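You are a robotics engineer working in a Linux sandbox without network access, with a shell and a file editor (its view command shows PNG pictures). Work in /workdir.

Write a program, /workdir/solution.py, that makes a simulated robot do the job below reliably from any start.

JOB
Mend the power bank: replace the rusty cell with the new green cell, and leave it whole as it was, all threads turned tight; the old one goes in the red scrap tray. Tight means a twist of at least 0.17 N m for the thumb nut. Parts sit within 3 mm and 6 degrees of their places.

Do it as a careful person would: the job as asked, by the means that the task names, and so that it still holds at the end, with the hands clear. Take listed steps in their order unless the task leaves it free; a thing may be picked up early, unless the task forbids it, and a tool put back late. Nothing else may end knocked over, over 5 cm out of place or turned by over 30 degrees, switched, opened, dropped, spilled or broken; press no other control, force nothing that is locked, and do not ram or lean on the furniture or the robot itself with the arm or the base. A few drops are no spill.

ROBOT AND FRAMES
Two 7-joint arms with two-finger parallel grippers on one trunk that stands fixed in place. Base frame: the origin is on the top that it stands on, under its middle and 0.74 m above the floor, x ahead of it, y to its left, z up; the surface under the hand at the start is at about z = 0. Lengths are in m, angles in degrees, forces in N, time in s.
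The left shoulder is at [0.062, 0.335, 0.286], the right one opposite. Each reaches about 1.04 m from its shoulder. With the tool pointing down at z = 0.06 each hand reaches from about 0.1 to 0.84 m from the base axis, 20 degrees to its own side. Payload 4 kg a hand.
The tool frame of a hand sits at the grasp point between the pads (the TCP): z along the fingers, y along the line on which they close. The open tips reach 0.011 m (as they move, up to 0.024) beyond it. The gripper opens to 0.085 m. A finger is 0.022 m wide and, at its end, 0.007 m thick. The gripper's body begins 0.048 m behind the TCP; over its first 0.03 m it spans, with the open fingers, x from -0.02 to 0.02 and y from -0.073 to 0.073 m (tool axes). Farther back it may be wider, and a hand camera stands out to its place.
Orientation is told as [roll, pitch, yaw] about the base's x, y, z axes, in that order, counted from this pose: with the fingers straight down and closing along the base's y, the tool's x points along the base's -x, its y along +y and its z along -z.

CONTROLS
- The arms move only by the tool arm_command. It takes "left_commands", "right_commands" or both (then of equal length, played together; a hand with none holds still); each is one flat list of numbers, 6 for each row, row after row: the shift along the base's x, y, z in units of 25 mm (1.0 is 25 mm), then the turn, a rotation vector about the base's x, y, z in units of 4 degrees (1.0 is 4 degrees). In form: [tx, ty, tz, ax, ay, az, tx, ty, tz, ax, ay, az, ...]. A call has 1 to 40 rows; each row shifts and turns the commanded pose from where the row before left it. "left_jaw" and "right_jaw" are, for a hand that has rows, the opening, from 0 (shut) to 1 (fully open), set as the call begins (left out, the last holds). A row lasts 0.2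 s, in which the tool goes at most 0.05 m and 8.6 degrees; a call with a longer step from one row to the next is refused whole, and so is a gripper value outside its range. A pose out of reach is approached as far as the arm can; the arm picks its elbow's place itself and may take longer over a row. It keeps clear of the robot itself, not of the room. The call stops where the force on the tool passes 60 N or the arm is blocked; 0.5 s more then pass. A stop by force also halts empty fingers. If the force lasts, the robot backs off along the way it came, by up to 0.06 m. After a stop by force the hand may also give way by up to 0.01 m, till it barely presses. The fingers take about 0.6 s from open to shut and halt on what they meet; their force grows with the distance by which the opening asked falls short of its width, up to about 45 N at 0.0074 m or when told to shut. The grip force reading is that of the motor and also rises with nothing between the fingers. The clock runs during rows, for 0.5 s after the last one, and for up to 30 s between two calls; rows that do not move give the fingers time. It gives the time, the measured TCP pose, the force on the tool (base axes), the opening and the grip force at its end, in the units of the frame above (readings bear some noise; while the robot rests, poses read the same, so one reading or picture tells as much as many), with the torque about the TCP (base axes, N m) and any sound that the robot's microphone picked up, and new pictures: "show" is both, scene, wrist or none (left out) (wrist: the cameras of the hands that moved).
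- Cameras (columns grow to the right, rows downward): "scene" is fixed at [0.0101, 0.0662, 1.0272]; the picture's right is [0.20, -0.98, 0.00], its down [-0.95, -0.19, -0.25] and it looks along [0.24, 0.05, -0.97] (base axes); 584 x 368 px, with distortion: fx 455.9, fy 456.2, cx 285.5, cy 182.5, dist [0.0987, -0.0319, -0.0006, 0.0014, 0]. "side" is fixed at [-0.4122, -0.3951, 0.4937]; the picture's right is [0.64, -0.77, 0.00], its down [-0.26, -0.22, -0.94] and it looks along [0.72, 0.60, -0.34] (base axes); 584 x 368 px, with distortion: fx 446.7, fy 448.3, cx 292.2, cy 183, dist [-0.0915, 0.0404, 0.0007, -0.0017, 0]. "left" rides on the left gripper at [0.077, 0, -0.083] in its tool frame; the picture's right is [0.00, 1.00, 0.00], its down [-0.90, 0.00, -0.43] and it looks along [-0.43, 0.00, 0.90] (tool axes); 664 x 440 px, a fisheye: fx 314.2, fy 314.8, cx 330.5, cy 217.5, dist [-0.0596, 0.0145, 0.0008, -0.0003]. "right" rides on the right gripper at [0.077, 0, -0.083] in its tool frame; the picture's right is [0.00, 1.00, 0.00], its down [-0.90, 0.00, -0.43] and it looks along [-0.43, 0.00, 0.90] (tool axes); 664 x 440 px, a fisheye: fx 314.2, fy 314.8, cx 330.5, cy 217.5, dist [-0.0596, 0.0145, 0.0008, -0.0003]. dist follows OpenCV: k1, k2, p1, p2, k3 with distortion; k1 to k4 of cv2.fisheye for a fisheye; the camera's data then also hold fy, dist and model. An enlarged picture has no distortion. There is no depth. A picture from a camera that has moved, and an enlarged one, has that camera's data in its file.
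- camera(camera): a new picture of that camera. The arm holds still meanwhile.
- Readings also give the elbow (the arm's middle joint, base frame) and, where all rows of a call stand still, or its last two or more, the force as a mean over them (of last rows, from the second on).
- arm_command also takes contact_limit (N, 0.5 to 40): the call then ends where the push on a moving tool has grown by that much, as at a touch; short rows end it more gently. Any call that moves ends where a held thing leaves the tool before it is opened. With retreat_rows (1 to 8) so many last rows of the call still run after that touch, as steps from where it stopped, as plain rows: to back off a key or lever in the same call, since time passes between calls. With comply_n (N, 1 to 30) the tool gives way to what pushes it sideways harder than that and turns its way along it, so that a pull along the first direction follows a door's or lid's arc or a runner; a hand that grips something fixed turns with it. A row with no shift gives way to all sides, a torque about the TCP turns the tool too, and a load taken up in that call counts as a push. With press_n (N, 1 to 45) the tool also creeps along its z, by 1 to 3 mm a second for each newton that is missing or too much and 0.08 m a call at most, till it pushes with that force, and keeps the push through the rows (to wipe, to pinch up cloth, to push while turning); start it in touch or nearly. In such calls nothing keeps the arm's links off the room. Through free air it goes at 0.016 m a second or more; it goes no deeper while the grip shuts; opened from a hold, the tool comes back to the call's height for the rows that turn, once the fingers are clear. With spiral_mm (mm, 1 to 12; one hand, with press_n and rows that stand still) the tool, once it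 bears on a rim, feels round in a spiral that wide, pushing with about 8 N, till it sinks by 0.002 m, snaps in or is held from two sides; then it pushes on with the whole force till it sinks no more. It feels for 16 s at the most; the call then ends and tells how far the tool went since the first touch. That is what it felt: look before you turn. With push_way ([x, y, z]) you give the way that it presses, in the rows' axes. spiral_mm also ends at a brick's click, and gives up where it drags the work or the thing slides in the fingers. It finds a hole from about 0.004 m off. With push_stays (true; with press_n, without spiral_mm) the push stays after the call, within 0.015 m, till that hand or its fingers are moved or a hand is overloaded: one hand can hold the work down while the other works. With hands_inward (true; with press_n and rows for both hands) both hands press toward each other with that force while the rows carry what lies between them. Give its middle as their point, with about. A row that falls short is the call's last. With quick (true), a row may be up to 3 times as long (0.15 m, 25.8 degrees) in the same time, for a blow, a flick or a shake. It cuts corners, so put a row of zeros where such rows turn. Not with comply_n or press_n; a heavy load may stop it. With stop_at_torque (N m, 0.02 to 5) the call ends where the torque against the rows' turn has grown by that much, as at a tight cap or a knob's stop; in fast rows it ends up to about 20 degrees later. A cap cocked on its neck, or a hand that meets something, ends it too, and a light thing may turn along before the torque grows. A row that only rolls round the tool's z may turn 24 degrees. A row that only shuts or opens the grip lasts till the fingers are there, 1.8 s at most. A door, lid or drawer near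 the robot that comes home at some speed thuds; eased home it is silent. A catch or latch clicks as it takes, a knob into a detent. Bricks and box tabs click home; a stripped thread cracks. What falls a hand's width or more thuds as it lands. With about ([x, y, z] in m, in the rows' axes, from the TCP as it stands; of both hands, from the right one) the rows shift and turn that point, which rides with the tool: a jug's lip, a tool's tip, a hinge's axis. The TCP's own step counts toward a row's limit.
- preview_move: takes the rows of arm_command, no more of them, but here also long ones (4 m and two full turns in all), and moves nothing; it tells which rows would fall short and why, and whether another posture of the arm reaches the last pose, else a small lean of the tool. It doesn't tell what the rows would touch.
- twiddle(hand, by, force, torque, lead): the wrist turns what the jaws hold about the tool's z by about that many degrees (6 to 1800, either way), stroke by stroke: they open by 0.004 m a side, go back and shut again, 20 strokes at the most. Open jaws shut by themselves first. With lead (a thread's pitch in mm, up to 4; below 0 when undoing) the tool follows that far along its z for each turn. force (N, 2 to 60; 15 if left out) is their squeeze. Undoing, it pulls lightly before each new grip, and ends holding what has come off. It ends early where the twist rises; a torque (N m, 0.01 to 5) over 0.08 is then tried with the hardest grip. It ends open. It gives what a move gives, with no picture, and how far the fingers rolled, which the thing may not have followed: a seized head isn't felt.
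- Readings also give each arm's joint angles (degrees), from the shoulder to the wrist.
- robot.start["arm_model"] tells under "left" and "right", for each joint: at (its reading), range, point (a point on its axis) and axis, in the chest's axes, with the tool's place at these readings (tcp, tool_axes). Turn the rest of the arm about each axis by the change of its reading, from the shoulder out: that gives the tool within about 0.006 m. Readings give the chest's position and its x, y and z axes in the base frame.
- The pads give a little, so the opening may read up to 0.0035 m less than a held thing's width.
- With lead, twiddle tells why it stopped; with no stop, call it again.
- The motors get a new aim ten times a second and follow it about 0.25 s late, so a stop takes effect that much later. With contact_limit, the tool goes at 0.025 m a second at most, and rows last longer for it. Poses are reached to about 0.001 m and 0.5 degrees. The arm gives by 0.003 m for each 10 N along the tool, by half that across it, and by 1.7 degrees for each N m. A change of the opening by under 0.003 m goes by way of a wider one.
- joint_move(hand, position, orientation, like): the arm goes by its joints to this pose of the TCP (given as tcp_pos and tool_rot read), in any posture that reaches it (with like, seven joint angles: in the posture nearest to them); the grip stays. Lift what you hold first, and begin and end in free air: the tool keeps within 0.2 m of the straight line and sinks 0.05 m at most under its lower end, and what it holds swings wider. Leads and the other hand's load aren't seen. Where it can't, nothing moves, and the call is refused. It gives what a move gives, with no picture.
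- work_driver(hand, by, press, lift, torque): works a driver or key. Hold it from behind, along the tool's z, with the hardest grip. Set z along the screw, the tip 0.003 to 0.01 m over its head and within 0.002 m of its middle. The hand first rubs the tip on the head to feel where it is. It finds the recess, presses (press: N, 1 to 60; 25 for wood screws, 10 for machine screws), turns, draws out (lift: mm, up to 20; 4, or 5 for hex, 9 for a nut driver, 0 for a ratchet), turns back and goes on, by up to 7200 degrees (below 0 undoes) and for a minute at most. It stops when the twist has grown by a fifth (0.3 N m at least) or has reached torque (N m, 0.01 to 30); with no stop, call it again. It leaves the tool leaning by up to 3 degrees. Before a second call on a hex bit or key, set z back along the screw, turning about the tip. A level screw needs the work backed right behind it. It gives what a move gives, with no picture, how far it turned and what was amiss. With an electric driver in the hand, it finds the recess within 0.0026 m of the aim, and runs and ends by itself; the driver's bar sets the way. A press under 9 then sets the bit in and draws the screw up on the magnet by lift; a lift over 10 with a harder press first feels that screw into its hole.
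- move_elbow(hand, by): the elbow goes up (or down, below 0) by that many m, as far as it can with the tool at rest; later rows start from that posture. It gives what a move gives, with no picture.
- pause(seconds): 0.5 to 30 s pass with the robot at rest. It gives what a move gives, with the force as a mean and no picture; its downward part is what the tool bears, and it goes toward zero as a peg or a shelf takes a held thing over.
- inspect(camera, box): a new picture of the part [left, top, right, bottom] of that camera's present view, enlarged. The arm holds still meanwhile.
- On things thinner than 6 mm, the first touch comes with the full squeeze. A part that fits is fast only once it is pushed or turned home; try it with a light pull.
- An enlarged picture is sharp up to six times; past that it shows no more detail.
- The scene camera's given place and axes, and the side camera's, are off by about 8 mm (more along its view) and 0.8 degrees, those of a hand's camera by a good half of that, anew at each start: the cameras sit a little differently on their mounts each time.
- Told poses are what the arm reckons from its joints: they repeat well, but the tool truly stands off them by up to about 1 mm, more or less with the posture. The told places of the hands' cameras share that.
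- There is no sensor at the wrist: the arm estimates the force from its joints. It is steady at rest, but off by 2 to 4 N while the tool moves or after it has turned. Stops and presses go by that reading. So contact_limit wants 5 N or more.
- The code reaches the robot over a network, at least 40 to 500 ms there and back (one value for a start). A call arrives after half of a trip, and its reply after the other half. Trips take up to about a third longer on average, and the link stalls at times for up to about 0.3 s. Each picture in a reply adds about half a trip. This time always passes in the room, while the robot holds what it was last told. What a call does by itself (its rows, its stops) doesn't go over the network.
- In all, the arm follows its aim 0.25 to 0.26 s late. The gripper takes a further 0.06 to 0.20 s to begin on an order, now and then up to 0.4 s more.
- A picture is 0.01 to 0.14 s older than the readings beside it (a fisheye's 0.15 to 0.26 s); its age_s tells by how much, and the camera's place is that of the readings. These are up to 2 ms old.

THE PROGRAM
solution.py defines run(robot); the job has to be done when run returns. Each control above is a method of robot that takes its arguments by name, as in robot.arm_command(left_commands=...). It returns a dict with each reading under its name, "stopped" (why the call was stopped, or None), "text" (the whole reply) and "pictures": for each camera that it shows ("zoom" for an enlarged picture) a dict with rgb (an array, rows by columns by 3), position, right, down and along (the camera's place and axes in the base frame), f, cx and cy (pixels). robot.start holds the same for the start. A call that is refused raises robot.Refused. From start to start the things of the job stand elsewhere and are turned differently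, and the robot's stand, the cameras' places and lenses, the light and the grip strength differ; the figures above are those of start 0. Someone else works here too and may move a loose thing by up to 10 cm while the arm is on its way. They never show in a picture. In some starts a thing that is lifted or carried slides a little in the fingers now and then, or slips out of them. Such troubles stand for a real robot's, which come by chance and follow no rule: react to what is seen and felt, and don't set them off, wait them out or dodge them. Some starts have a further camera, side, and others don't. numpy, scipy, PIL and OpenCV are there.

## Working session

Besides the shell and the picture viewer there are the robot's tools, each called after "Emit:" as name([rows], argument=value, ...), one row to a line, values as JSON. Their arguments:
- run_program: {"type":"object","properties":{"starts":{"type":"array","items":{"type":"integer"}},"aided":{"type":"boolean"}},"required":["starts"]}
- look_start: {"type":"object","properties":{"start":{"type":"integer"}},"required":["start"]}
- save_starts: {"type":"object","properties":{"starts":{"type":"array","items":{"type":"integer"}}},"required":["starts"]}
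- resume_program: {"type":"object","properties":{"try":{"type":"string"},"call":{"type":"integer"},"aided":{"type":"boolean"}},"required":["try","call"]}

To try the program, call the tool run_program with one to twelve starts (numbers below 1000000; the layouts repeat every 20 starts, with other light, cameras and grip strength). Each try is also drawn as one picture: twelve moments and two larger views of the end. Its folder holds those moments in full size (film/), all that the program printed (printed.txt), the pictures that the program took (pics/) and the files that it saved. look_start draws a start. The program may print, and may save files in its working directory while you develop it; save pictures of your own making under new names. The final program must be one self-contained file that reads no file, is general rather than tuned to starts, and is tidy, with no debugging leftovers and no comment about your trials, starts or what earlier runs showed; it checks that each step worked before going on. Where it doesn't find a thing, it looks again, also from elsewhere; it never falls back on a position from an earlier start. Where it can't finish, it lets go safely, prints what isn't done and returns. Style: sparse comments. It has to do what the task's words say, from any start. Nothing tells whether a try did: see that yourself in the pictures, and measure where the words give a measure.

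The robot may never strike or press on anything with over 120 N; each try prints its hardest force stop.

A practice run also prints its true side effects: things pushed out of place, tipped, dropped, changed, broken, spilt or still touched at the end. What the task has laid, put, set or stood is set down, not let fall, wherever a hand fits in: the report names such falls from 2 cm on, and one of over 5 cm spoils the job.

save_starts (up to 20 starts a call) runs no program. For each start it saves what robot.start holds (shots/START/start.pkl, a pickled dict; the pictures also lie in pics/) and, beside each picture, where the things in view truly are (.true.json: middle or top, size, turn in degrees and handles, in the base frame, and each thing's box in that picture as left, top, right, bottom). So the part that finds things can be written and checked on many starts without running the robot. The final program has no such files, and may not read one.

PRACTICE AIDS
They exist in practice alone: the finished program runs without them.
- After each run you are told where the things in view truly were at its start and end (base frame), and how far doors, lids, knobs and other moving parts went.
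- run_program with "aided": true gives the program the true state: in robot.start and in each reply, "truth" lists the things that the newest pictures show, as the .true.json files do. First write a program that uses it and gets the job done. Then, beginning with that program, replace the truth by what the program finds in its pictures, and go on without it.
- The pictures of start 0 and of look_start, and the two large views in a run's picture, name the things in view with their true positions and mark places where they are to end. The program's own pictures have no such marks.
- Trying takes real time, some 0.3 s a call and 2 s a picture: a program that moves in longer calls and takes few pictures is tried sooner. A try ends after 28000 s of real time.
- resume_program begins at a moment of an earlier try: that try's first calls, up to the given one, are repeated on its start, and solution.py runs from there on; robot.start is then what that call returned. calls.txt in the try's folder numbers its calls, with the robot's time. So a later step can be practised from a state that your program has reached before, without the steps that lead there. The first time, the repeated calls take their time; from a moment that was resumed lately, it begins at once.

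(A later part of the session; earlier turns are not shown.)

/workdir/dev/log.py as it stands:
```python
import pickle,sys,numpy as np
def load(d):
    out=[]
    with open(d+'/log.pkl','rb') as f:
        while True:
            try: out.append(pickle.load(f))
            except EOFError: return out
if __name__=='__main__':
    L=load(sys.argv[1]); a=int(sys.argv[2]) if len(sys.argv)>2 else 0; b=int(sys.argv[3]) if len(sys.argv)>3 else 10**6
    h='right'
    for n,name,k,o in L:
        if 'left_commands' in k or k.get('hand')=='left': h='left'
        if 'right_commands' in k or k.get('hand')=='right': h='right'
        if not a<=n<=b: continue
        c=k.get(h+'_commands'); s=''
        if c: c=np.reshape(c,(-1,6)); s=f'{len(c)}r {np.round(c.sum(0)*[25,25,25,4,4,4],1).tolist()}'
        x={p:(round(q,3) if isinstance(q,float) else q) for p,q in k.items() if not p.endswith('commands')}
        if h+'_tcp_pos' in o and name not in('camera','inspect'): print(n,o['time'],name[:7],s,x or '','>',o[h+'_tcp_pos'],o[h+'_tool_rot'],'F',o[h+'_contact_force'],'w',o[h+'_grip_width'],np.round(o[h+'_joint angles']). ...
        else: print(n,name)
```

Emit:
run_program(starts=[0,2,3,4,5,9,12,14,15,17,18,10], aided=true)

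```text
start 0: the program ran to its end; ended at 581 s after 276 calls; force stops 0; side effects: none; picture: runs/021_start0/film.png
truly, at the start (base frame, m): green cell middle [0.159, 0.293, 0.033], turned -106.0 degrees; yellow hood middle [0.228, 0.06, 0.075], turned -90.0 degrees; thumb nut middle [0.228, 0.128, 0.105], turned -90.0 degrees; thumb nut middle [0.228, -0.008, 0.105], turned -90.0 degrees; scrap top [0.368, 0.116, 0.004], turned -95.0 degrees; leaflet middle [0.583, -0.055, 0.133], turned -99.0 degrees; magnifying glass middle [0.618, 0.48, 0.009], turned -65.0 degrees; red scrap tray middle [0.368, 0.116, 0.012], turned -95.0 degrees; power bank middle [0.212, 0.06, 0.056], turned -90.0 degrees; white key middle [0.309, 0.608, 0.007], turned -73.0 degrees; orange key middle [0.248, 0.607, 0.007], turned -85.0 degrees; white key middle [0.189, 0.609, 0.007], turned -77.0 degrees
truly, at the end (base frame, m): green cell middle [0.228, 0.105, 0.049], turned -90.0 degrees; green cell middle [0.228, 0.083, 0.049], turned -90.0 degrees; green cell middle [0.159, 0.293, 0.033], turned -106.0 degrees; green cell middle [0.228, 0.037, 0.049], turned -90.0 degrees; green cell middle [0.229, 0.015, 0.049], turned -90.0 degrees; blue contact board middle [0.101, 0.17, 0.006], turned -120.0 degrees; yellow hood middle [0.36, -0.171, 0.023], turned -120.0 degrees; thumb nut middle [0.32, -0.01, 0.007], turned 160.0 degrees; thumb nut middle [0.301, -0.091, 0.007], turned -15.0 degrees; rusty cell middle [0.369, 0.116, 0.037], turned -95.0 degrees; scrap top [0.368, 0.116, 0.004], turned -95.0 degrees; power bank middle [0.212, 0.06, 0.056], turned -90.0 degrees
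Trying to put in the new cell: the right arm fell short
Trying to put in the new cell: the right arm fell short
Trying to put in the new cell: the right arm fell short
Trying to put in the new cell: the right arm fell short
Trying to put in the new cell: the right arm fell short
Not done: put in the new cell, put back the contact board, put back the hood, tighten the first nut, tighten the second nut

start 2: the program ran to its end; ended at 1151 s after 487 calls; force stops 0; side effects: none; picture: runs/021_start2/film.png
truly, at the start (base frame, m): green cell middle [0.337, 0.097, 0.033], turned 116.0 degrees; yellow hood middle [0.228, 0.01, 0.075], turned -90.0 degrees; thumb nut middle [0.228, 0.078, 0.105], turned -90.0 degrees; thumb nut middle [0.228, -0.058, 0.105], turned -90.0 degrees; scrap top [0.318, -0.24, 0.004], turned -90.0 degrees; leaflet middle [0.566, -0.098, 0.133], turned -102.0 degrees; red scrap tray middle [0.318, -0.24, 0.012], turned -90.0 degrees; power bank middle [0.212, 0.01, 0.056], turned -90.0 degrees; ring binder middle [0.588, -0.54, 0.159], turned -90.0 degrees
truly, at the end (base frame, m): green cell middle [0.227, 0.009, 0.049], turned 146.0 degrees; blue contact board middle [0.227, 0.01, 0.087], turned -90.0 degrees; yellow hood middle [0.228, 0.01, 0.075], turned -90.0 degrees; thumb nut middle [0.227, 0.077, 0.105], turned -17.0 degrees; thumb nut middle [0.228, -0.059, 0.105], turned 96.0 degrees; rusty cell middle [0.319, -0.241, 0.037], turned -120.0 degrees; scrap top [0.318, -0.24, 0.004], turned -90.0 degrees; power bank middle [0.212, 0.009, 0.056], turned -90.0 degrees; red scrap tray middle [0.318, -0.24, 0.012], turned -90.0 degrees; leaflet middle [0.566, -0.098, 0.133], turned -102.0 degrees
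Trying to tighten the first nut: the fingers missed the first thumb nut

start 3: the program ran to its end; ended at 905 s after 443 calls; force stops 0; side effects: none; picture: runs/021_start3/film.png
truly, at the start (base frame, m): green cell middle [0.353, 0.054, 0.033], turned -60.0 degrees; yellow hood middle [0.228, 0.06, 0.075], turned -90.0 degrees; thumb nut middle [0.228, 0.128, 0.105], turned -90.0 degrees; thumb nut middle [0.228, -0.008, 0.105], turned -90.0 degrees; scrap top [0.318, -0.19, 0.004], turned -90.0 degrees; leaflet middle [0.587, 0.03, 0.133], turned -93.0 degrees; ring binder middle [0.588, -0.49, 0.159], turned -90.0 degrees; red scrap tray middle [0.318, -0.19, 0.012], turned -90.0 degrees; power bank middle [0.212, 0.06, 0.056], turned -90.0 degrees; magnifying glass middle [0.618, 0.48, 0.009], turned -65.0 degrees
truly, at the end (base frame, m): green cell middle [0.228, 0.06, 0.049], turned -30.0 degrees; yellow hood middle [0.228, 0.06, 0.075], turned -90.0 degrees; thumb nut middle [0.228, 0.128, 0.105], turned -49.0 degrees; thumb nut middle [0.228, -0.008, 0.105], turned 118.0 degrees; rusty cell middle [0.318, -0.192, 0.037], turned -120.0 degrees; scrap top [0.318, -0.19, 0.004], turned -90.0 degrees; power bank middle [0.212, 0.059, 0.056], turned -90.0 degrees; red scrap tray middle [0.318, -0.19, 0.012], turned -90.0 degrees; leaflet middle [0.587, 0.03, 0.133], turned -93.0 degrees

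start 4: the program ran to its end; ended at 147 s after 89 calls; force stops 0; side effects: none; picture: runs/021_start4/film.png
truly, at the start (base frame, m): green cell middle [0.393, -0.01, 0.033], turned -79.0 degrees; yellow hood middle [0.228, -0.09, 0.075], turned -90.0 degrees; thumb nut middle [0.228, -0.022, 0.105], turned -90.0 degrees; thumb nut middle [0.228, -0.158, 0.105], turned -90.0 degrees; scrap top [0.318, -0.34, 0.004], turned -90.0 degrees; leaflet middle [0.58, -0.101, 0.133], turned -92.0 degrees; ring binder middle [0.588, -0.64, 0.159], turned -90.0 degrees; red scrap tray middle [0.318, -0.34, 0.012], turned -90.0 degrees; power bank middle [0.212, -0.09, 0.056], turned -90.0 degrees
truly, at the end (base frame, m): green cell middle [0.393, -0.01, 0.033], turned -79.0 degrees; yellow hood middle [0.228, -0.09, 0.075], turned -90.0 degrees; thumb nut middle [0.228, -0.022, 0.105], turned -90.0 degrees; thumb nut middle [0.228, -0.158, 0.105], turned -90.0 degrees; scrap top [0.318, -0.34, 0.004], turned -90.0 degrees; power bank middle [0.212, -0.09, 0.056], turned -90.0 degrees
Trying to find the parts: the new cell is not to be seen
Trying to find the parts: the new cell is not to be seen
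Trying to find the parts: the new cell is not to be seen
Trying to find the parts: the new cell is not to be seen
Trying to find the parts: the new cell is not to be seen
Not done: find the parts, take off the first nut, take off the second nut, lift off the hood, lift off the contact board, find the

start 5: the program ran to its end; ended at 724 s after 395 calls; force stops 0; side effects: none; picture: runs/021_start5/film.png
truly, at the start (base frame, m): green cell middle [0.247, 0.187, 0.033], turned 111.0 degrees; yellow hood middle [0.228, 0.06, 0.075], turned -90.0 degrees; thumb nut middle [0.228, 0.128, 0.105], turned -90.0 degrees; thumb nut middle [0.228, -0.008, 0.105], turned -90.0 degrees; scrap top [0.318, -0.19, 0.004], turned -90.0 degrees; leaflet middle [0.511, 0.132, 0.133], turned -92.0 degrees; red scrap tray middle [0.318, -0.19, 0.012], turned -90.0 degrees; ring binder middle [0.588, -0.49, 0.159], turned -90.0 degrees; magnifying glass middle [0.618, 0.48, 0.009], turned -65.0 degrees; power bank middle [0.212, 0.06, 0.056], turned -90.0 degrees
truly, at the end (base frame, m): green cell middle [0.229, 0.082, 0.049], turned -90.0 degrees; green cell middle [0.229, 0.06, 0.049], turned 126.0 degrees; green cell middle [0.228, 0.037, 0.049], turned -90.0 degrees; green cell middle [0.228, 0.014, 0.049], turned -90.0 degrees; yellow hood middle [0.228, 0.058, 0.075], turned -90.0 degrees; thumb nut middle [0.367, 0.004, 0.007], turned -82.0 degrees; thumb nut middle [0.301, -0.07, 0.007], turned -46.0 degrees; rusty cell middle [0.318, -0.191, 0.037], turned -120.0 degrees; scrap top [0.318, -0.19, 0.004], turned -90.0 degrees; leaflet middle [0.511, 0.132, 0.133], turned -92.0 degrees; power bank middle [0.213, 0.059, 0.056], turned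 -90.0 degrees; red scrap tray middle [0.318, -0.19, 0.012], turned -90.0 degrees
Trying to take off the first nut: the load slipped out of the fingers
Trying to tighten the first nut: the fingers met something over the first thumb nut
Trying to tighten the first nut: the fingers met something over the first thumb nut
Trying to tighten the first nut: the fingers met something over the first thumb nut
Trying to tighten the first nut: the fingers met something over the first thumb nut
Trying to tighten the first nut: the fingers met something over the first thumb nut
Not done: tighten the first nut, tighten the second nut

start 9: the program ran to its end; ended at 254 s after 121 calls; force stops 0; side effects: pb nut is still touched; picture: runs/021_start9/film.png
truly, at the start (base frame, m): green cell middle [0.3, 0.011, 0.033], turned 159.0 degrees; yellow hood middle [0.228, -0.09, 0.075], turned -90.0 degrees; thumb nut middle [0.228, -0.022, 0.105], turned -90.0 degrees; thumb nut middle [0.228, -0.158, 0.105], turned -90.0 degrees; scrap top [0.223, -0.255, 0.004], turned -175.0 degrees; ring binder middle [0.588, -0.64, 0.159], turned -90.0 degrees; leaflet middle [0.523, -0.123, 0.133], turned -73.0 degrees; power bank middle [0.212, -0.09, 0.056], turned -90.0 degrees
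truly, at the end (base frame, m): green cell middle [0.3, 0.011, 0.033], turned 159.0 degrees; yellow hood middle [0.228, -0.09, 0.075], turned -90.0 degrees; thumb nut middle [0.329, -0.149, 0.107], turned -74.0 degrees; thumb nut middle [0.229, -0.158, 0.105], turned -90.0 degrees; scrap top [0.223, -0.255, 0.004], turned -175.0 degrees; power bank middle [0.212, -0.09, 0.056], turned -90.0 degrees; red scrap tray middle [0.223, -0.255, 0.012], turned -175.0 degrees; leaflet middle [0.523, -0.123, 0.133], turned -73.0 degrees
Trying to take off the first nut: the right arm fell short
Trying to take off the first nut: the right arm fell short
Trying to take off the first nut: the right arm fell short
Trying to take off the first nut: the right arm fell short
Trying to take off the first nut: the right arm fell short
Not done: take off the first nut, take off the second nut, lift off the hood, lift off the contact board, find the rusty cell, put
Trying to let go: the right arm fell short
Trying to let go: the right arm fell short
Trying to let go: the right arm fell short
Trying to let go: the right arm fell short
Trying to let go: the right arm fell short
Trying to get the hands clear: the right arm fell short
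Trying to get the hands clear: the right arm fell short
Trying to get the hands clear: the right arm fell short
Trying to get the hands clear: the right arm fell short
Trying to get the hands clear: the right arm fell short

start 12: the program ran to its end; ended at 905 s after 456 calls; force stops 0; side effects: none; picture: runs/021_start12/film.png
truly, at the start (base frame, m): green cell middle [0.35, 0.151, 0.033], turned -163.0 degrees; yellow hood middle [0.204, 0.093, 0.075], turned -135.0 degrees; thumb nut middle [0.252, 0.141, 0.105], turned -135.0 degrees; thumb nut middle [0.156, 0.045, 0.105], turned -135.0 degrees; scrap top [0.091, -0.147, 0.004], turned -135.0 degrees; leaflet middle [0.427, -0.016, 0.133], turned -132.0 degrees; power bank middle [0.192, 0.105, 0.056], turned -135.0 degrees; white key middle [0.564, 0.509, 0.007], turned -122.0 degrees; orange key middle [0.605, 0.466, 0.007], turned -130.0 degrees; white key middle [0.649, 0.424, 0.007], turned -118.0 degrees; red scrap tray middle [0.091, -0.147, 0.012], turned -135.0 degrees
truly, at the end (base frame, m): green cell middle [0.203, 0.093, 0.049], turned -178.0 degrees; blue contact board middle [0.204, 0.093, 0.087], turned -135.0 degrees; yellow hood middle [0.204, 0.093, 0.075], turned -135.0 degrees; thumb nut middle [0.251, 0.142, 0.105], turned -85.0 degrees; thumb nut middle [0.156, 0.045, 0.105], turned 49.0 degrees; rusty cell middle [0.11, -0.125, 0.037], turned -135.0 degrees; scrap top [0.091, -0.147, 0.004], turned -135.0 degrees; power bank middle [0.192, 0.104, 0.056], turned -135.0 degrees; red scrap tray middle [0.091, -0.147, 0.012], turned -135.0 degrees; leaflet middle [0.427, -0.016, 0.133], turned -132.0 degrees

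start 14: the program ran to its end; ended at 592 s after 265 calls; force stops 0; side effects: none; picture: runs/021_start14/film.png
truly, at the start (base frame, m): green cell middle [0.172, 0.2, 0.033], turned -50.0 degrees; yellow hood middle [0.178, -0.09, 0.075], turned -90.0 degrees; thumb nut middle [0.178, -0.022, 0.105], turned -90.0 degrees; thumb nut middle [0.178, -0.158, 0.105], turned -90.0 degrees; scrap top [0.268, -0.34, 0.004], turned -90.0 degrees; ring binder middle [0.538, -0.64, 0.159], turned -90.0 degrees; leaflet middle [0.487, -0.213, 0.133], turned -103.0 degrees; red scrap tray middle [0.268, -0.34, 0.012], turned -90.0 degrees
truly, at the end (base frame, m): green cell middle [0.178, -0.045, 0.049], turned -90.0 degrees; green cell middle [0.178, -0.068, 0.049], turned -90.0 degrees; green cell middle [0.172, 0.2, 0.033], turned -50.0 degrees; green cell middle [0.178, -0.113, 0.049], turned -90.0 degrees; green cell middle [0.178, -0.135, 0.049], turned -90.0 degrees; blue contact board middle [0.439, 0.151, 0.006], turned -60.0 degrees; yellow hood middle [0.36, 0.03, 0.023], turned -90.0 degrees; thumb nut middle [0.28, -0.111, 0.007], turned -20.0 degrees; thumb nut middle [0.28, -0.029, 0.007], turned -86.0 degrees; rusty cell middle [0.254, -0.309, 0.037], turned -91.0 degrees; scrap top [0.268, -0.34, 0.004], turned -90.0 degrees; red scrap tray middle [0.268, -0.34, 0.012], turned -90.0 degrees; leaflet middle [0.487, -0.213, 0.133], turned -103.0 degrees; power bank middle [0.162, -0.09, 0.056], turned -90.0 degrees
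Trying to put in the new cell: the left arm fell short
Trying to put in the new cell: the left arm fell short
Trying to put in the new cell: the left arm fell short
Trying to put in the new cell: the left arm fell short
Trying to put in the new cell: the left arm fell short
Not done: put in the new cell, put back the contact board, put back the hood, tighten the first nut, tighten the second nut

start 15: the program ran to its end; ended at 913 s after 458 calls; force stops 0; side effects: none; picture: runs/021_start15/film.png
truly, at the start (base frame, m): green cell middle [0.416, -0.131, 0.033], turned 174.0 degrees; yellow hood middle [0.228, -0.04, 0.075], turned -90.0 degrees; thumb nut middle [0.228, 0.028, 0.105], turned -90.0 degrees; thumb nut middle [0.228, -0.108, 0.105], turned -90.0 degrees; scrap top [0.318, -0.29, 0.004], turned -90.0 degrees; leaflet middle [0.549, 0.01, 0.133], turned -89.0 degrees; ring binder middle [0.588, -0.59, 0.159], turned -90.0 degrees; red scrap tray middle [0.318, -0.29, 0.012], turned -90.0 degrees; power bank middle [0.212, -0.04, 0.056], turned -90.0 degrees
truly, at the end (base frame, m): green cell middle [0.228, -0.04, 0.049], turned 114.0 degrees; blue contact board middle [0.228, -0.04, 0.087], turned -90.0 degrees; yellow hood middle [0.228, -0.041, 0.075], turned -90.0 degrees; thumb nut middle [0.227, 0.028, 0.105], turned -58.0 degrees; thumb nut middle [0.228, -0.108, 0.105], turned 131.0 degrees; rusty cell middle [0.333, -0.291, 0.037], turned -120.0 degrees; scrap top [0.318, -0.29, 0.004], turned -90.0 degrees; power bank middle [0.212, -0.04, 0.056], turned -90.0 degrees; red scrap tray middle [0.318, -0.29, 0.012], turned -90.0 degrees; leaflet middle [0.549, 0.01, 0.133], turned -89.0 degrees

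start 17: the program ran to its end; ended at 982 s after 463 calls; force stops 0; side effects: none; picture: runs/021_start17/film.png
truly, at the start (base frame, m): green cell middle [0.091, -0.032, 0.033], turned 177.0 degrees; yellow hood middle [0.228, -0.04, 0.075], turned -90.0 degrees; thumb nut middle [0.228, 0.028, 0.105], turned -90.0 degrees; thumb nut middle [0.228, -0.108, 0.105], turned -90.0 degrees; scrap top [0.269, -0.199, 0.004], turned 13.0 degrees; leaflet middle [0.568, -0.168, 0.133], turned -107.0 degrees; ring binder middle [0.588, -0.59, 0.159], turned -90.0 degrees; red scrap tray middle [0.269, -0.199, 0.012], turned 13.0 degrees; magnifying glass middle [0.618, 0.38, 0.009], turned -65.0 degrees; power bank middle [0.212, -0.04, 0.056], turned -90.0 degrees
truly, at the end (base frame, m): green cell middle [0.228, -0.04, 0.049], turned -47.0 degrees; blue contact board middle [0.228, -0.04, 0.087], turned -90.0 degrees; yellow hood middle [0.228, -0.04, 0.075], turned -90.0 degrees; thumb nut middle [0.227, 0.028, 0.105], turned -89.0 degrees; thumb nut middle [0.228, -0.108, 0.105], turned 108.0 degrees; rusty cell middle [0.295, -0.179, 0.037], turned -108.0 degrees; scrap top [0.269, -0.199, 0.004], turned 13.0 degrees; power bank middle [0.212, -0.04, 0.056], turned -90.0 degrees; red scrap tray middle [0.269, -0.199, 0.012], turned 13.0 degrees; leaflet middle [0.568, -0.168, 0.133], turned -107.0 degrees

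start 18: the program ran to its end; ended at 947 s after 450 calls; force stops 0; side effects: none; picture: runs/021_start18/film.png
truly, at the start (base frame, m): green cell middle [0.268, 0.32, 0.033], turned -52.0 degrees; yellow hood middle [0.228, -0.04, 0.075], turned -90.0 degrees; thumb nut middle [0.228, 0.028, 0.105], turned -90.0 degrees; thumb nut middle [0.228, -0.108, 0.105], turned -90.0 degrees; scrap top [0.318, -0.29, 0.004], turned -90.0 degrees; leaflet middle [0.521, -0.123, 0.133], turned -88.0 degrees; red scrap tray middle [0.318, -0.29, 0.012], turned -90.0 degrees; ring binder middle [0.588, -0.59, 0.159], turned -90.0 degrees; power bank middle [0.212, -0.04, 0.056], turned -90.0 degrees
truly, at the end (base frame, m): green cell middle [0.228, -0.041, 0.049], turned -37.0 degrees; blue contact board middle [0.228, -0.041, 0.087], turned -89.0 degrees; yellow hood middle [0.228, -0.041, 0.075], turned -90.0 degrees; thumb nut middle [0.228, 0.028, 0.105], turned -57.0 degrees; thumb nut middle [0.228, -0.108, 0.105], turned 141.0 degrees; rusty cell middle [0.335, -0.291, 0.037], turned -120.0 degrees; scrap top [0.318, -0.29, 0.004], turned -90.0 degrees; power bank middle [0.212, -0.04, 0.056], turned -90.0 degrees; red scrap tray middle [0.318, -0.29, 0.012], turned -90.0 degrees; leaflet middle [0.521, -0.123, 0.133], turned -88.0 degrees

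start 10: the program ran to its end; ended at 942 s after 463 calls; force stops 0; side effects: none; picture: runs/021_start10/film.png
truly, at the start (base frame, m): green cell middle [0.113, 0.147, 0.033], turned 3.0 degrees; yellow hood middle [0.228, 0.06, 0.075], turned -90.0 degrees; thumb nut middle [0.228, 0.128, 0.105], turned -90.0 degrees; thumb nut middle [0.228, -0.008, 0.105], turned -90.0 degrees; scrap top [0.318, -0.19, 0.004], turned -90.0 degrees; leaflet middle [0.527, 0.136, 0.133], turned -89.0 degrees; red scrap tray middle [0.318, -0.19, 0.012], turned -90.0 degrees; power bank middle [0.212, 0.06, 0.056], turned -90.0 degrees
truly, at the end (base frame, m): green cell middle [0.227, 0.06, 0.049], turned 3.0 degrees; blue contact board middle [0.228, 0.06, 0.087], turned -90.0 degrees; yellow hood middle [0.228, 0.061, 0.075], turned -90.0 degrees; thumb nut middle [0.228, 0.128, 0.105], turned 41.0 degrees; thumb nut middle [0.228, -0.008, 0.105], turned 113.0 degrees; rusty cell middle [0.321, -0.19, 0.037], turned -120.0 degrees; scrap top [0.318, -0.19, 0.004], turned -90.0 degrees; power bank middle [0.212, 0.059, 0.056], turned -90.0 degrees; red scrap tray middle [0.318, -0.19, 0.012], turned -90.0 degrees; leaflet middle [0.527, 0.136, 0.133], turned -89.0 degrees
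Trying to tighten the first nut: the fingers missed the first thumb nut
```

```bash
cd /workdir; show(){ echo "#### $1"; grep -v "align\|touch False" runs/021_start$1/out.txt | grep -B$2 -A$3 -m1 "^Trying" | cut -c1-170; n=$(grep -m1 "TROUBLE" runs/021_start$1/out.txt | tr -d '[' | cut -d' ' -f1); python3 dev/log.py runs/021_start$1 $((n-$4)) $n | cut -c1-200; }; show 0 4 0 4; show 9 5 0 3; show 14 4 0 4; grep -h "end;" runs/021_*/out.txt | tr '\n' ' '
```

```text
#### 0
[226 493s] == 7 put in the new cell
[226 493s]    grip new cell right turn -30 lean 0
[231 499s]    cells [ 0.3 -0.   0.8]q1.0 [0.  0.2 0.9]q1.0 [ 0. -0.  0.]q0.0 [0.1 0.1 1.2]q1.0 [-0. -0.  1.]q1.0 bank [228.   60.8] 90.06
[231 499s]    grip new cell right turn -30 lean 0
Trying to put in the new cell: the right arm fell short
231 camera
232 501.4 arm_com 2r [0.0, 0.0, 0.0, 0.0, 0.0, 0.0] {'right_jaw': 0.424} > [0.2274, 0.0608, 0.162] [0.0, -0.2, -89.8] F [0.4, 2.8, -0.2] w 0.0356 [42, 30, -36, 102, 22, 55, 3] 
233 504.0 arm_com 8r [0.0, 0.0, 233.0, 0.0, 0.0, 0.0]  > [0.2281, 0.0608, 0.3956] [0.1, -0.1, -89.8] F [1.1, 0.4, -0.5] w 0.0361 [39, 20, -42, 71, 13, 94, 12] 
234 507.6 arm_com 18r [-116.8, 261.4, -0.6, 0.1, -0.0, -120.1]  > [0.1493, 0.2666, 0.3937] [-0.4, -0.2, 176.1] F [-0.2, 0.9, -2.1] w 0.0356 [81, 51, -2, 10, 2, 118, -86] 
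235 508.5 arm_com 6r [-38.0, 55.6, 1.3, -0.4, -0.1, -26.0]  > [0.1469, 0.2686, 0.3935] [-0.9, -0.3, 174.6] F [0.1, 0.2, -1.8] w 0.0356 [81, 50, -2, 12, 1, 117, -87] 
#### 9
[32 60s]    search tray [ 221.5 -256.7   12.1] 5 tilt 0 err [-1.5 -1.7  0.1] yaw -0.2 Ttilt 0
[39 76s]    search new cell [300.5  10.9  32.4] 0 tilt 0 err [ 0.5 -0.1 -0.6] yaw 0.0 Ttilt 0
[39 76s] == 1 take off the first nut
[44 84s]    locate first thumb nut True [228.1 -21.3 105.5] 89.9 tilt 0.0 [0.96 1.  ] err [0.1 0.7 0.5] yaw 0.0 Ttilt 0
[89 212s] twiddle: it has come off its thread and is still held 
Trying to take off the first nut: the right arm fell short
90 213.8 arm_com 2r [0.0, 0.0, 0.0, 0.0, 0.0, 0.0] {'right_jaw': 0.0} > [0.2286, -0.0217, 0.134] [0.2, -0.4, 111.9] F [-2.3, -0.4, 0.9] w 0.0244 [11, 53, -85, 117, 57, 69, 171] 
91 216.1 arm_com 6r [0.0, 0.0, 16.1, 0.0, 0.0, 0.0] {'contact_limit': 20} > [0.2286, -0.022, 0.1499] [0.2, -0.4, 111.9] F [1.1, -0.4, -1.1] w 0.0244 [10, 54, -90, 116, 57, 74, 170] 
92 218.7 arm_com 11r [111.4, -128.0, -14.9, -0.3, -0.4, 8.1]  > [0.3263, -0.1277, 0.1372] [-0.1, 0.0, 118.7] F [0.5, -1.7, -1.7] w 0.0244 [-2, 89, -123, 120, 72, 118, 175] 
93 219.7 arm_com 4r [13.7, -22.3, -2.2, -0.0, 0.1, 1.3]  > [0.327, -0.1297, 0.1372] [-0.1, -0.1, 118.7] F [0.1, -2.2, -2.5] w 0.0244 [-2, 89, -123, 120, 71, 118, 176] 
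#### 14
[244 564s]      touch True [-0.3  0.1  9. ] z 71.2 F [-0.9, 0.2, 0.6]
[244 564s]    let go rusty cell [ 254.4 -309.1   36.2] -90 gap 1.0
[250 572s]    locate rusty cell True [ 254.2 -309.7   36.1] -90.4 tilt 0.0 [0.93 0.9 ] err [ 0.2 -0.7 -0.9] yaw 0.0 Ttilt 0
[250 572s] == 7 put in the new cell
Trying to put in the new cell: the left arm fell short
248 camera
249 571.6 arm_com 4r [-0.3, -55.0, 1.2, -0.2, 0.0, 0.2]  > [0.2549, -0.3073, 0.1277] [0.2, 0.9, 90.1] F [-0.2, -0.2, -0.4] w 0.0355 [68, 59, -16, 45, 13, 76, 11] 
250 camera
251 574.4 arm_com 9r [0.0, 0.0, 262.3, 0.0, 0.0, 0.0]  > [0.2544, -0.3079, 0.2997] [0.1, 1.4, 90.1] F [-0.4, -1.1, 0.2] w 0.0355 [72, 63, -14, 2, 13, 113, 17] 
252 575.4 arm_com 5r [0.5, 0.6, 90.3, 0.5, 0.1, -0.0]  > [0.2546, -0.3061, 0.3024] [0.1, 1.3, 90.1] F [-0.4, 0.0, 0.3] w 0.0355 [72, 63, -14, 1, 13, 114, 17] 
[276 581s] end; real 918 [463 942s] end; real 1463 [456 905s] end; real 1494 [265 592s] end; real 953 [458 912s] end; real 1483 [463 982s] end; real 1490 [450 947s] end; real 1548 [487 1151s] end; real 1610 [443 905s] end; real 1372 [89 147s] end; real 321 [395 724s] end; real 1153 [121 254s] end; real 471 
```

```bash
cd /workdir && for s in 2 10; do echo "### $s"; grep -v "align" runs/021_start$s/out.txt | grep -B9 -A4 -m1 "^Trying" | cut -c1-170; done; echo "### 5"; grep -v "align\|touch False" runs/021_start5/out.txt | sed -n '5,16p' | cut -c1-170;  grep -v "align" runs/021_start5/out.txt | grep -B4 -m1 "met something" | cut -c1-170
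```

```text
### 2
[299 695s]      touch False [-0.3 -0.2 -0.6] z 114.5 F [-0.5, -0.5, 0.1]
[301 699s]      touch False [0.  0.3 0. ] z 104.3 F [0.4, -0.9, 0.5]
[302 699s]    hold hood [-0.3  0.1 22.6] d [ 0.   0.2 -0.3  0.   0.1  0.1] [1.] w 0.0439 err [ 0.1 -0.1 -0.3] yaw -0.2 Ttilt 0
[303 702s]      touch True [0.2 0.8 5.5] z 98.3 F [-3.2, 2.0, 0.6]
[303 702s]    let go hood [229.    9.7  75.2] 90 gap 0.5
[310 712s] == 10 tighten the first nut
[310 712s]    grip first thumb nut right turn 45 lean 0
[316 721s]    locate first thumb nut True [340.5   9.3   7. ] 44.7 tilt 0.0 [0.87 0.73] err [0.5 0.3 0. ] yaw 0.0 Ttilt 0
[319 728s]      touch False [-0.4  0.1 -0. ] z 26.5 F [0.9, -0.8, -0.3]
Trying to tighten the first nut: the fingers missed the first thumb nut
[320 730s] !! TROUBLE; recover
[322 735s] == 10 tighten the first nut
[322 735s]    grip first thumb nut right turn 45 lean 0
[331 747s]    contrast 0.04
### 10
[301 588s]      touch False [ 0.2 -0.  -0.3] z 115.5 F [-0.1, 0.0, -2.8]
[303 591s]      touch False [-0.1 -0.2  0.3] z 104.6 F [-0.5, -0.8, -1.1]
[304 591s]    hold hood [-0.2  0.2 24. ] d [ 0.1  0.   0.4  0.  -0.1 -0.1] [1.] w 0.0439 err [-0.1 -0.8  1.6] yaw 0.0 Ttilt 1
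[305 592s]      touch True [-0.2  1.1  6.9] z 101.1 F [-1.1, -1.0, 1.7]
[305 592s]    let go hood [228.9  60.3  75.2] 90 gap 1.9
[312 600s] == 10 tighten the first nut
[312 600s]    grip first thumb nut right turn 60 lean 0
[318 607s]    locate first thumb nut True [340.2  70.5   7.1] 60.1 tilt 0.0 [0.84 0.91] err [0.2 0.5 0.1] yaw 0.0 Ttilt 0
[320 611s]      touch False [-0.3  0.  -0.1] z 26.5 F [0.0, -1.3, -0.3]
Trying to tighten the first nut: the fingers missed the first thumb nut
[321 612s] !! TROUBLE; recover
[323 617s] == 10 tighten the first nut
[323 617s]    grip first thumb nut right turn 60 lean 0
[332 627s]    contrast 0.04
### 5
[33 51s] == 1 take off the first nut
[38 62s]    locate first thumb nut True [228.7 127.6 105.6] 90.1 tilt 0.0 [1. 1.] err [ 0.7 -0.4  0.6] yaw 0.0 Ttilt 0
[80 193s] twiddle: it has come off its thread and is still held 
[84 204s] arm_command: stopped in row 34 (right hand): the held thing left the tool; the commanded pose is now the measured one thud
Trying to take off the first nut: the load slipped out of the fingers
[84 204s] !! TROUBLE; recover
[96 228s]    contrast 4.61
[96 228s]    axis [ 0. -0. -1.]
[96 228s]    search first thumb nut [367.3   4.2   6.9] 0 tilt 180 err [ 0.3  0.2 -0.1] yaw 0.0 Ttilt 180
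[96 228s] == 1 take off the first nut
[96 228s] == 2 take off the second nut
[103 236s]    locate second thumb nut True [228.7  -8.6 104.6] 90.1 tilt 0.0 [0.93 0.9 ] err [ 0.7  0.4 -0.4] yaw 0.0 Ttilt 0
[326 618s] == 10 tighten the first nut
[326 618s]    grip first thumb nut right turn 120 lean 45
[332 628s]    locate first thumb nut True [367.2   3.7   6.6] -59.7 tilt 180.0 [0.59 1.  ] err [ 0.2 -0.3 -0.4] yaw 0.0 Ttilt 180
[338 637s]      touch True [-6.8 15.4 15.2] z 41.9 F [-2.7, 0.8, 1.0]
Trying to tighten the first nut: the fingers met something over the first thumb nut
```

```bash
cd /workdir && ls && wc -l src/*.py && cat src/1_vision.py
```

```text
dev
pics
runs
shots
solution.py
src
start0
  290 src/1_vision.py
  165 src/2_things.py
  188 src/3_hand.py
  417 src/4_work.py
  299 src/5_job.py
 1359 total
"""Mend the power bank: open it, swap the rusty cell for the new one, close it again."""
from dataclasses import dataclass, field, replace
from functools import cached_property

import cv2
import numpy as np
from numpy.linalg import inv, norm
from scipy import ndimage, optimize
from scipy.spatial.transform import Rotation


class Trouble(Exception):
    """A step did not work."""


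# ---------------------------------------------------------------- geometry

def pose(position=(0, 0, 0), axes=np.eye(3)):
    matrix = np.eye(4)
    matrix[:3, :3], matrix[:3, 3] = axes, position
    return matrix


def spin(axis, degrees):
    return Rotation.from_euler(axis, degrees, degrees=True).as_matrix()


def apply(frame, points):
    return np.asarray(points) @ frame[:3, :3].T + frame[:3, 3]


def shifted(frame, x=0., y=0., z=0.):
    return pose((x, y, z)) @ frame


def nudged(frame, step):
    """The frame shifted by step[:3] and turned about its origin by step[3:] degrees."""
    turn = Rotation.from_rotvec(step[3:], degrees=True).as_matrix()
    return pose(frame[:3, 3] + step[:3], turn @ frame[:3, :3])


def difference(frame, start):
    """The step that nudges start into frame."""
    turn = Rotation.from_matrix(frame[:3, :3] @ start[:3, :3].T).as_rotvec(degrees=True)
    return np.r_[frame[:3, 3] - start[:3, 3], turn]


def wrap(degrees, period=360):
    return (degrees + period / 2) % period - period / 2


def bearing(vector):
    return np.degrees(np.arctan2(vector[1], vector[0]))


def tilt(frame):
    return np.degrees(np.arccos(np.clip(frame[2, 2], -1, 1)))


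def apart(a, b):
    return norm(a[:2, 3] - b[:2, 3])


def box(xs, ys, zs):
    return np.array([(x, y, z) for x in xs for y in ys for z in zs])


def block(length, width, height):
    return box(*[(-size / 2, size / 2) for size in (length, width, height)])


def lathe(*profile):
    """Corners of a round solid, from (radius, height) pairs."""
    angles = np.linspace(0, 2 * np.pi, 36, endpoint=False)
    return np.array([(r * np.cos(a), r * np.sin(a), z) for r, z in profile for a in angles])


def ramp(value, zero, one):
    return np.clip((value - zero) / (one - zero), 0, 1)


# ---------------------------------------------------------------- pictures

TABLE_TINT = np.exp([-.4, 0, -.3])

# Soft colour classes; r and b are log ratios to green, light is relative to the table.
COLOURS = {
    'table': lambda r, b, light: ramp(np.hypot(r + .4, b + .3), .15, .09),
    'yellow': lambda r, b, light: ramp(b, -.3, -.5) * ramp(r, -.15, 0) * ramp(r + b / 3, .25, .15),
    'blue': lambda r, b, light: ramp(b, .15, .3) * ramp(r, -.15, -.3),
    'red': lambda r, b, light: ramp(r, .35, .55) * ramp(b, -.7, -.5),
    'green': lambda r, b, light: ramp(r, -.6, -.8) * ramp(b, -.15, -.3),
    'rust': lambda r, b, light: ramp(r, .1, .3) * ramp(b + r / 4, -.1, -.25),
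    'tarnished': lambda r, b, light: ramp(b - .15 * r, -.31, -.41) * ramp(r, .75, .55),
    'white': lambda r, b, light: ramp(np.hypot(r, b), .35, .22) * ramp(light, .6, .85),
    'black': lambda r, b, light: ramp(np.hypot(r, b), .4, .25) * ramp(light, 1., .7) + ramp(light, .42, .3),
    'grey': lambda r, b, light: ramp(r, -.4, -.2),
    'bare': lambda r, b, light: ramp(b, -.7, -.35),
}


def finger_solids(opening):
    """Convex pieces that cover the gripper, in the tool frame."""
    inner = opening / 2 - .001
    pad = box((-.012, .012), (inner, inner + .0105), (-.016, .025))
    root = box((-.0145, .0145), (inner + .001, inner + .019), (-.03, .006))
    knuckle = box((-.021, .021), (.008, .064), (-.07, -.056))
    link = np.vstack([box((-.021, .021), (inner + .001, inner + .024), (-.03, -.012)), knuckle])
    palm = box((-.022, .022), (-.04, .04), (-.075, -.047))
    return [palm] + [piece * (1, side, 1) for piece in (pad, root, link) for side in (1, -1)]


@dataclass
class Eye:
    """What has been learnt about a hand camera."""
    table: np.ndarray = None
    mount: np.ndarray = field(default_factory=pose)
    calibrated: bool = False


class View:
    """A hand camera's picture, with the camera's pose and lens."""

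    def __init__(self, picture, eye, tool, opening):
        self.eye, self.tool = eye, tool
        axes = np.column_stack([picture[key] for key in ('right', 'down', 'along')])
        self.told = pose(picture['position'], Rotation.from_matrix(axes).as_matrix())
        self.focal = np.array([picture['f'], picture.get('fy', picture['f'])])
        self.centre = np.array([picture['cx'], picture['cy']])
        self.bend = picture['dist'] if picture.get('model') == 'fisheye' else None
        self.noise = 1 if self.bend is not None else 2
        self.rgb = cv2.GaussianBlur(picture['rgb'].astype(np.float32), (0, 0), .7)
        self.scores = {}
        self.clear = np.ones(self.rgb.shape[:2], np.uint8)
        if self.bend is not None:
            rim = self.clear.shape[1] // 2 - 10
            self.clear = cv2.circle(self.clear * 0, self.centre.astype(int), rim, 1, -1)
        for piece in finger_solids(opening):
            self.cover(piece, tool)
        if eye.table is None:
            eye.table = self.table_colour()

    @property
    def camera(self):
        return self.told @ self.eye.mount

    def pixels(self, local):
        """Pixels of points given in the camera's frame."""
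        side = np.hypot(local[..., 0], local[..., 1]) + 1e-12
        if self.bend is None:
            radius = side / np.maximum(local[..., 2], 1e-3)
        else:
            angle = np.minimum(np.arctan2(side, local[..., 2]), 1.4)
            radius = angle * np.polyval([*self.bend[::-1], 1], angle ** 2)
        return local[..., :2] * (radius / side)[..., None] * self.focal + self.centre

    def project(self, points):
        return self.pixels(apply(inv(self.camera), points))

    def on_plane(self, pixel, height):
        """The point at that height that a pixel of a whole picture shows."""
        flat = (pixel - self.centre) / self.focal
        angle = radius = norm(flat) + 1e-9
        for _ in range(8):
            angle = radius / np.polyval([*self.bend[::-1], 1], angle ** 2)
        ray = self.camera[:3, :3] @ [*flat / radius * np.sin(angle), np.cos(angle)]
        return self.camera[:3, 3] + ray * (height - self.camera[2, 3]) / min(ray[2], -1e-3)

    def outline(self, solid, frame):
        """Points round the silhouette of a convex solid, in the solid's own frame."""
        local = apply(inv(self.camera) @ frame, solid)
        flat = local[:, :2] / np.maximum(local[:, 2:], 1e-3)
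        order = cv2.convexHull(flat.astype(np.float32), returnPoints=False).ravel()
        order = np.r_[order, order[0]]
        run = np.r_[0, np.cumsum(norm(np.diff(self.pixels(local[order]), axis=0), axis=1))]
        stops = np.linspace(0, run[-1], int(np.clip(run[-1] / 3, 24, 160)), endpoint=False)
        return np.column_stack([np.interp(stops, run, column) for column in solid[order].T])

    def silhouette(self, solid, frame):
        return self.project(apply(frame, self.outline(solid, frame))).astype(np.float32)

    def cover(self, solid, frame):
        """Disregard the pixels that this solid takes up."""
        cv2.fillPoly(self.clear, [self.silhouette(solid, frame).round().astype(np.int32)], 0)

    def table_colour(self):
        seen = self.rgb[self.clear > 0]
        greenish = seen[(seen[:, 1] > 1.15 * seen[:, 0]) & (seen[:, 1] > 1.03 * seen[:, 2])]
        if len(greenish) < .05 * len(seen):
            raise Trouble('the table is not in view')
        return np.median(greenish / greenish[:, 1:2], axis=0) * np.median(greenish[:, 1])

    @cached_property
    def shades(self):
        level = self.rgb / self.eye.table * TABLE_TINT
        red, green, blue = np.log(level + .02).transpose(2, 0, 1)
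        return red - green, blue - green, level.mean(axis=2) / TABLE_TINT.mean()

    def score(self, colours):
        """How much each pixel looks like one of the named colours, from 0 to 1."""
        if colours not in self.scores:
            layers = [COLOURS[name](*self.shades) for name in colours.split()]
            self.scores[colours] = np.minimum(sum(layers), 1).astype(np.float32)
        return self.scores[colours]

    def share(self, colours, points):
        """The mean score at those of the points that are in plain view."""
        pixels = self.project(points)
        seen = sample(self.clear, pixels) > 0
        return sample(self.score(colours), pixels)[seen].mean() if seen.any() else np.nan

    def contrast(self, face):
        """How much the middle of a round face differs from the ring round it."""
        inner, outer = [np.log(sample(self.rgb, self.project(apply(face, lathe((radius, 0))))) + 3)
                        for radius in (.0014, .0063)]
        return np.percentile(norm(inner - np.median(outer, axis=0), axis=1), 65)

    def edges(self, solid, colours, frame, reach):
        """Seek the solid's colour edge within reach of its expected silhouette.

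        Gives the outline points whose edge was found, the edge pixels, their normals,
        and which points were in plain view."""
        points = self.outline(solid, frame)
        pixels = self.project(apply(frame, points))
        normals = (np.roll(pixels, -1, 0) - np.roll(pixels, 1, 0))[:, ::-1] * (1, -1)
        normals /= norm(normals, axis=1, keepdims=True) + 1e-9
        normals *= np.sign(np.sum(normals * (pixels - pixels.mean(0))))
        span = max(2., reach * self.focal[0] / norm(frame[:3, 3] - self.camera[:3, 3]))
        steps = np.arange(-np.ceil(span) - 4, np.ceil(span) + 4.1, .5)
        lines = pixels[:, None] + steps[:, None] * normals[:, None]
        clear = ndimage.minimum_filter1d(sample(self.clear, lines), 9, axis=1) > 0
        fall = ndimage.correlate1d(sample(self.score(colours), lines), [1] * 5 + [0] * 3 + [-1] * 5, axis=1) / 5
        fall = fall * clear * (abs(steps) <= span)
        best = np.argmax(fall - .2 * abs(steps) / span, axis=1)
        found = fall[np.arange(len(best)), best] > .4
        slope = np.sum(np.gradient(sample(self.rgb, lines), axis=1) ** 2, axis=2)
        offset = steps[best]
        for _ in range(3):
            weight = slope * np.exp(-(steps - offset[:, None]) ** 2 / 4.5) + 1e-9
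            offset = weight @ steps / weight.sum(axis=1)
        edge = pixels + offset[:, None] * normals
        return points[found], edge[found], normals[found], clear[:, len(steps) // 2] | found


def sample(image, pixels):
    pixels = np.atleast_2d(pixels).astype(np.float32)
    flat = pixels.reshape(-1, pixels.shape[-2], 2)
    values = cv2.remap(image, flat, None, cv2.INTER_LINEAR)
    return values.reshape(pixels.shape[:-1] + image.shape[2:])


def fit(views, marks, frames, spread, reach):
    """Fit parameters, with a Gaussian prior round zero, to the edges of marks (solid, colours).

    frames(parameters) gives the marks' pose for each view. Returns the parameters and,
    for each view, the share of the visible outline that the fit explains."""
    spread = np.asarray(spread, float)
    free = spread > 0
    values = np.zeros(free.sum() + 1)

    def parameters(values):
        full = np.zeros(len(spread))
        full[free] = values[:-1] * spread[free]
        return full

    def edges(view, frame, reach):
        return [np.concatenate(part) for part in zip(*(view.edges(*mark, frame, reach) for mark in marks))]

    def misses(values):
        """Distances to the edges, in units of their noise; the last value swells the whole outline."""
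        return [np.sum((view.project(apply(frame, points)) - edge) * normals, axis=1) / view.noise + values[-1] * .4
                for view, frame, (points, edge, normals, _) in zip(views, frames(parameters(values)), found)]

    def cost(values, slack):
        miss = np.concatenate(misses(values))
        return np.r_[miss / np.sqrt(1 + abs(miss) / slack), values]

    for share, slack in (1, 3), (.6, 2), (.3, 1), (0, .4), (0, .4):
        found = [edges(view, frame, max(reach * share, .0012)) for view, frame in zip(views, frames(parameters(values)))]
        if sum(len(points) for points, *_ in found) < 8:
            return parameters(values), np.zeros(len(views))
        values = optimize.least_squares(cost, values, args=(slack,), method='lm', xtol=1e-4, ftol=1e-4).x
    return parameters(values), np.array([np.sum(abs(miss) < 1.2) / max(visible.sum(), 12)
                                         for miss, (*_, visible) in zip(misses(values), found)])


def refine(views, marks, frame, spread, reach):
    """Fit the pose of something that stands still; gives the pose and the fit's quality."""
    step, quality = fit(views, marks, lambda step: [nudged(frame, step)] * len(views), spread, reach)
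    return nudged(frame, step), quality
```

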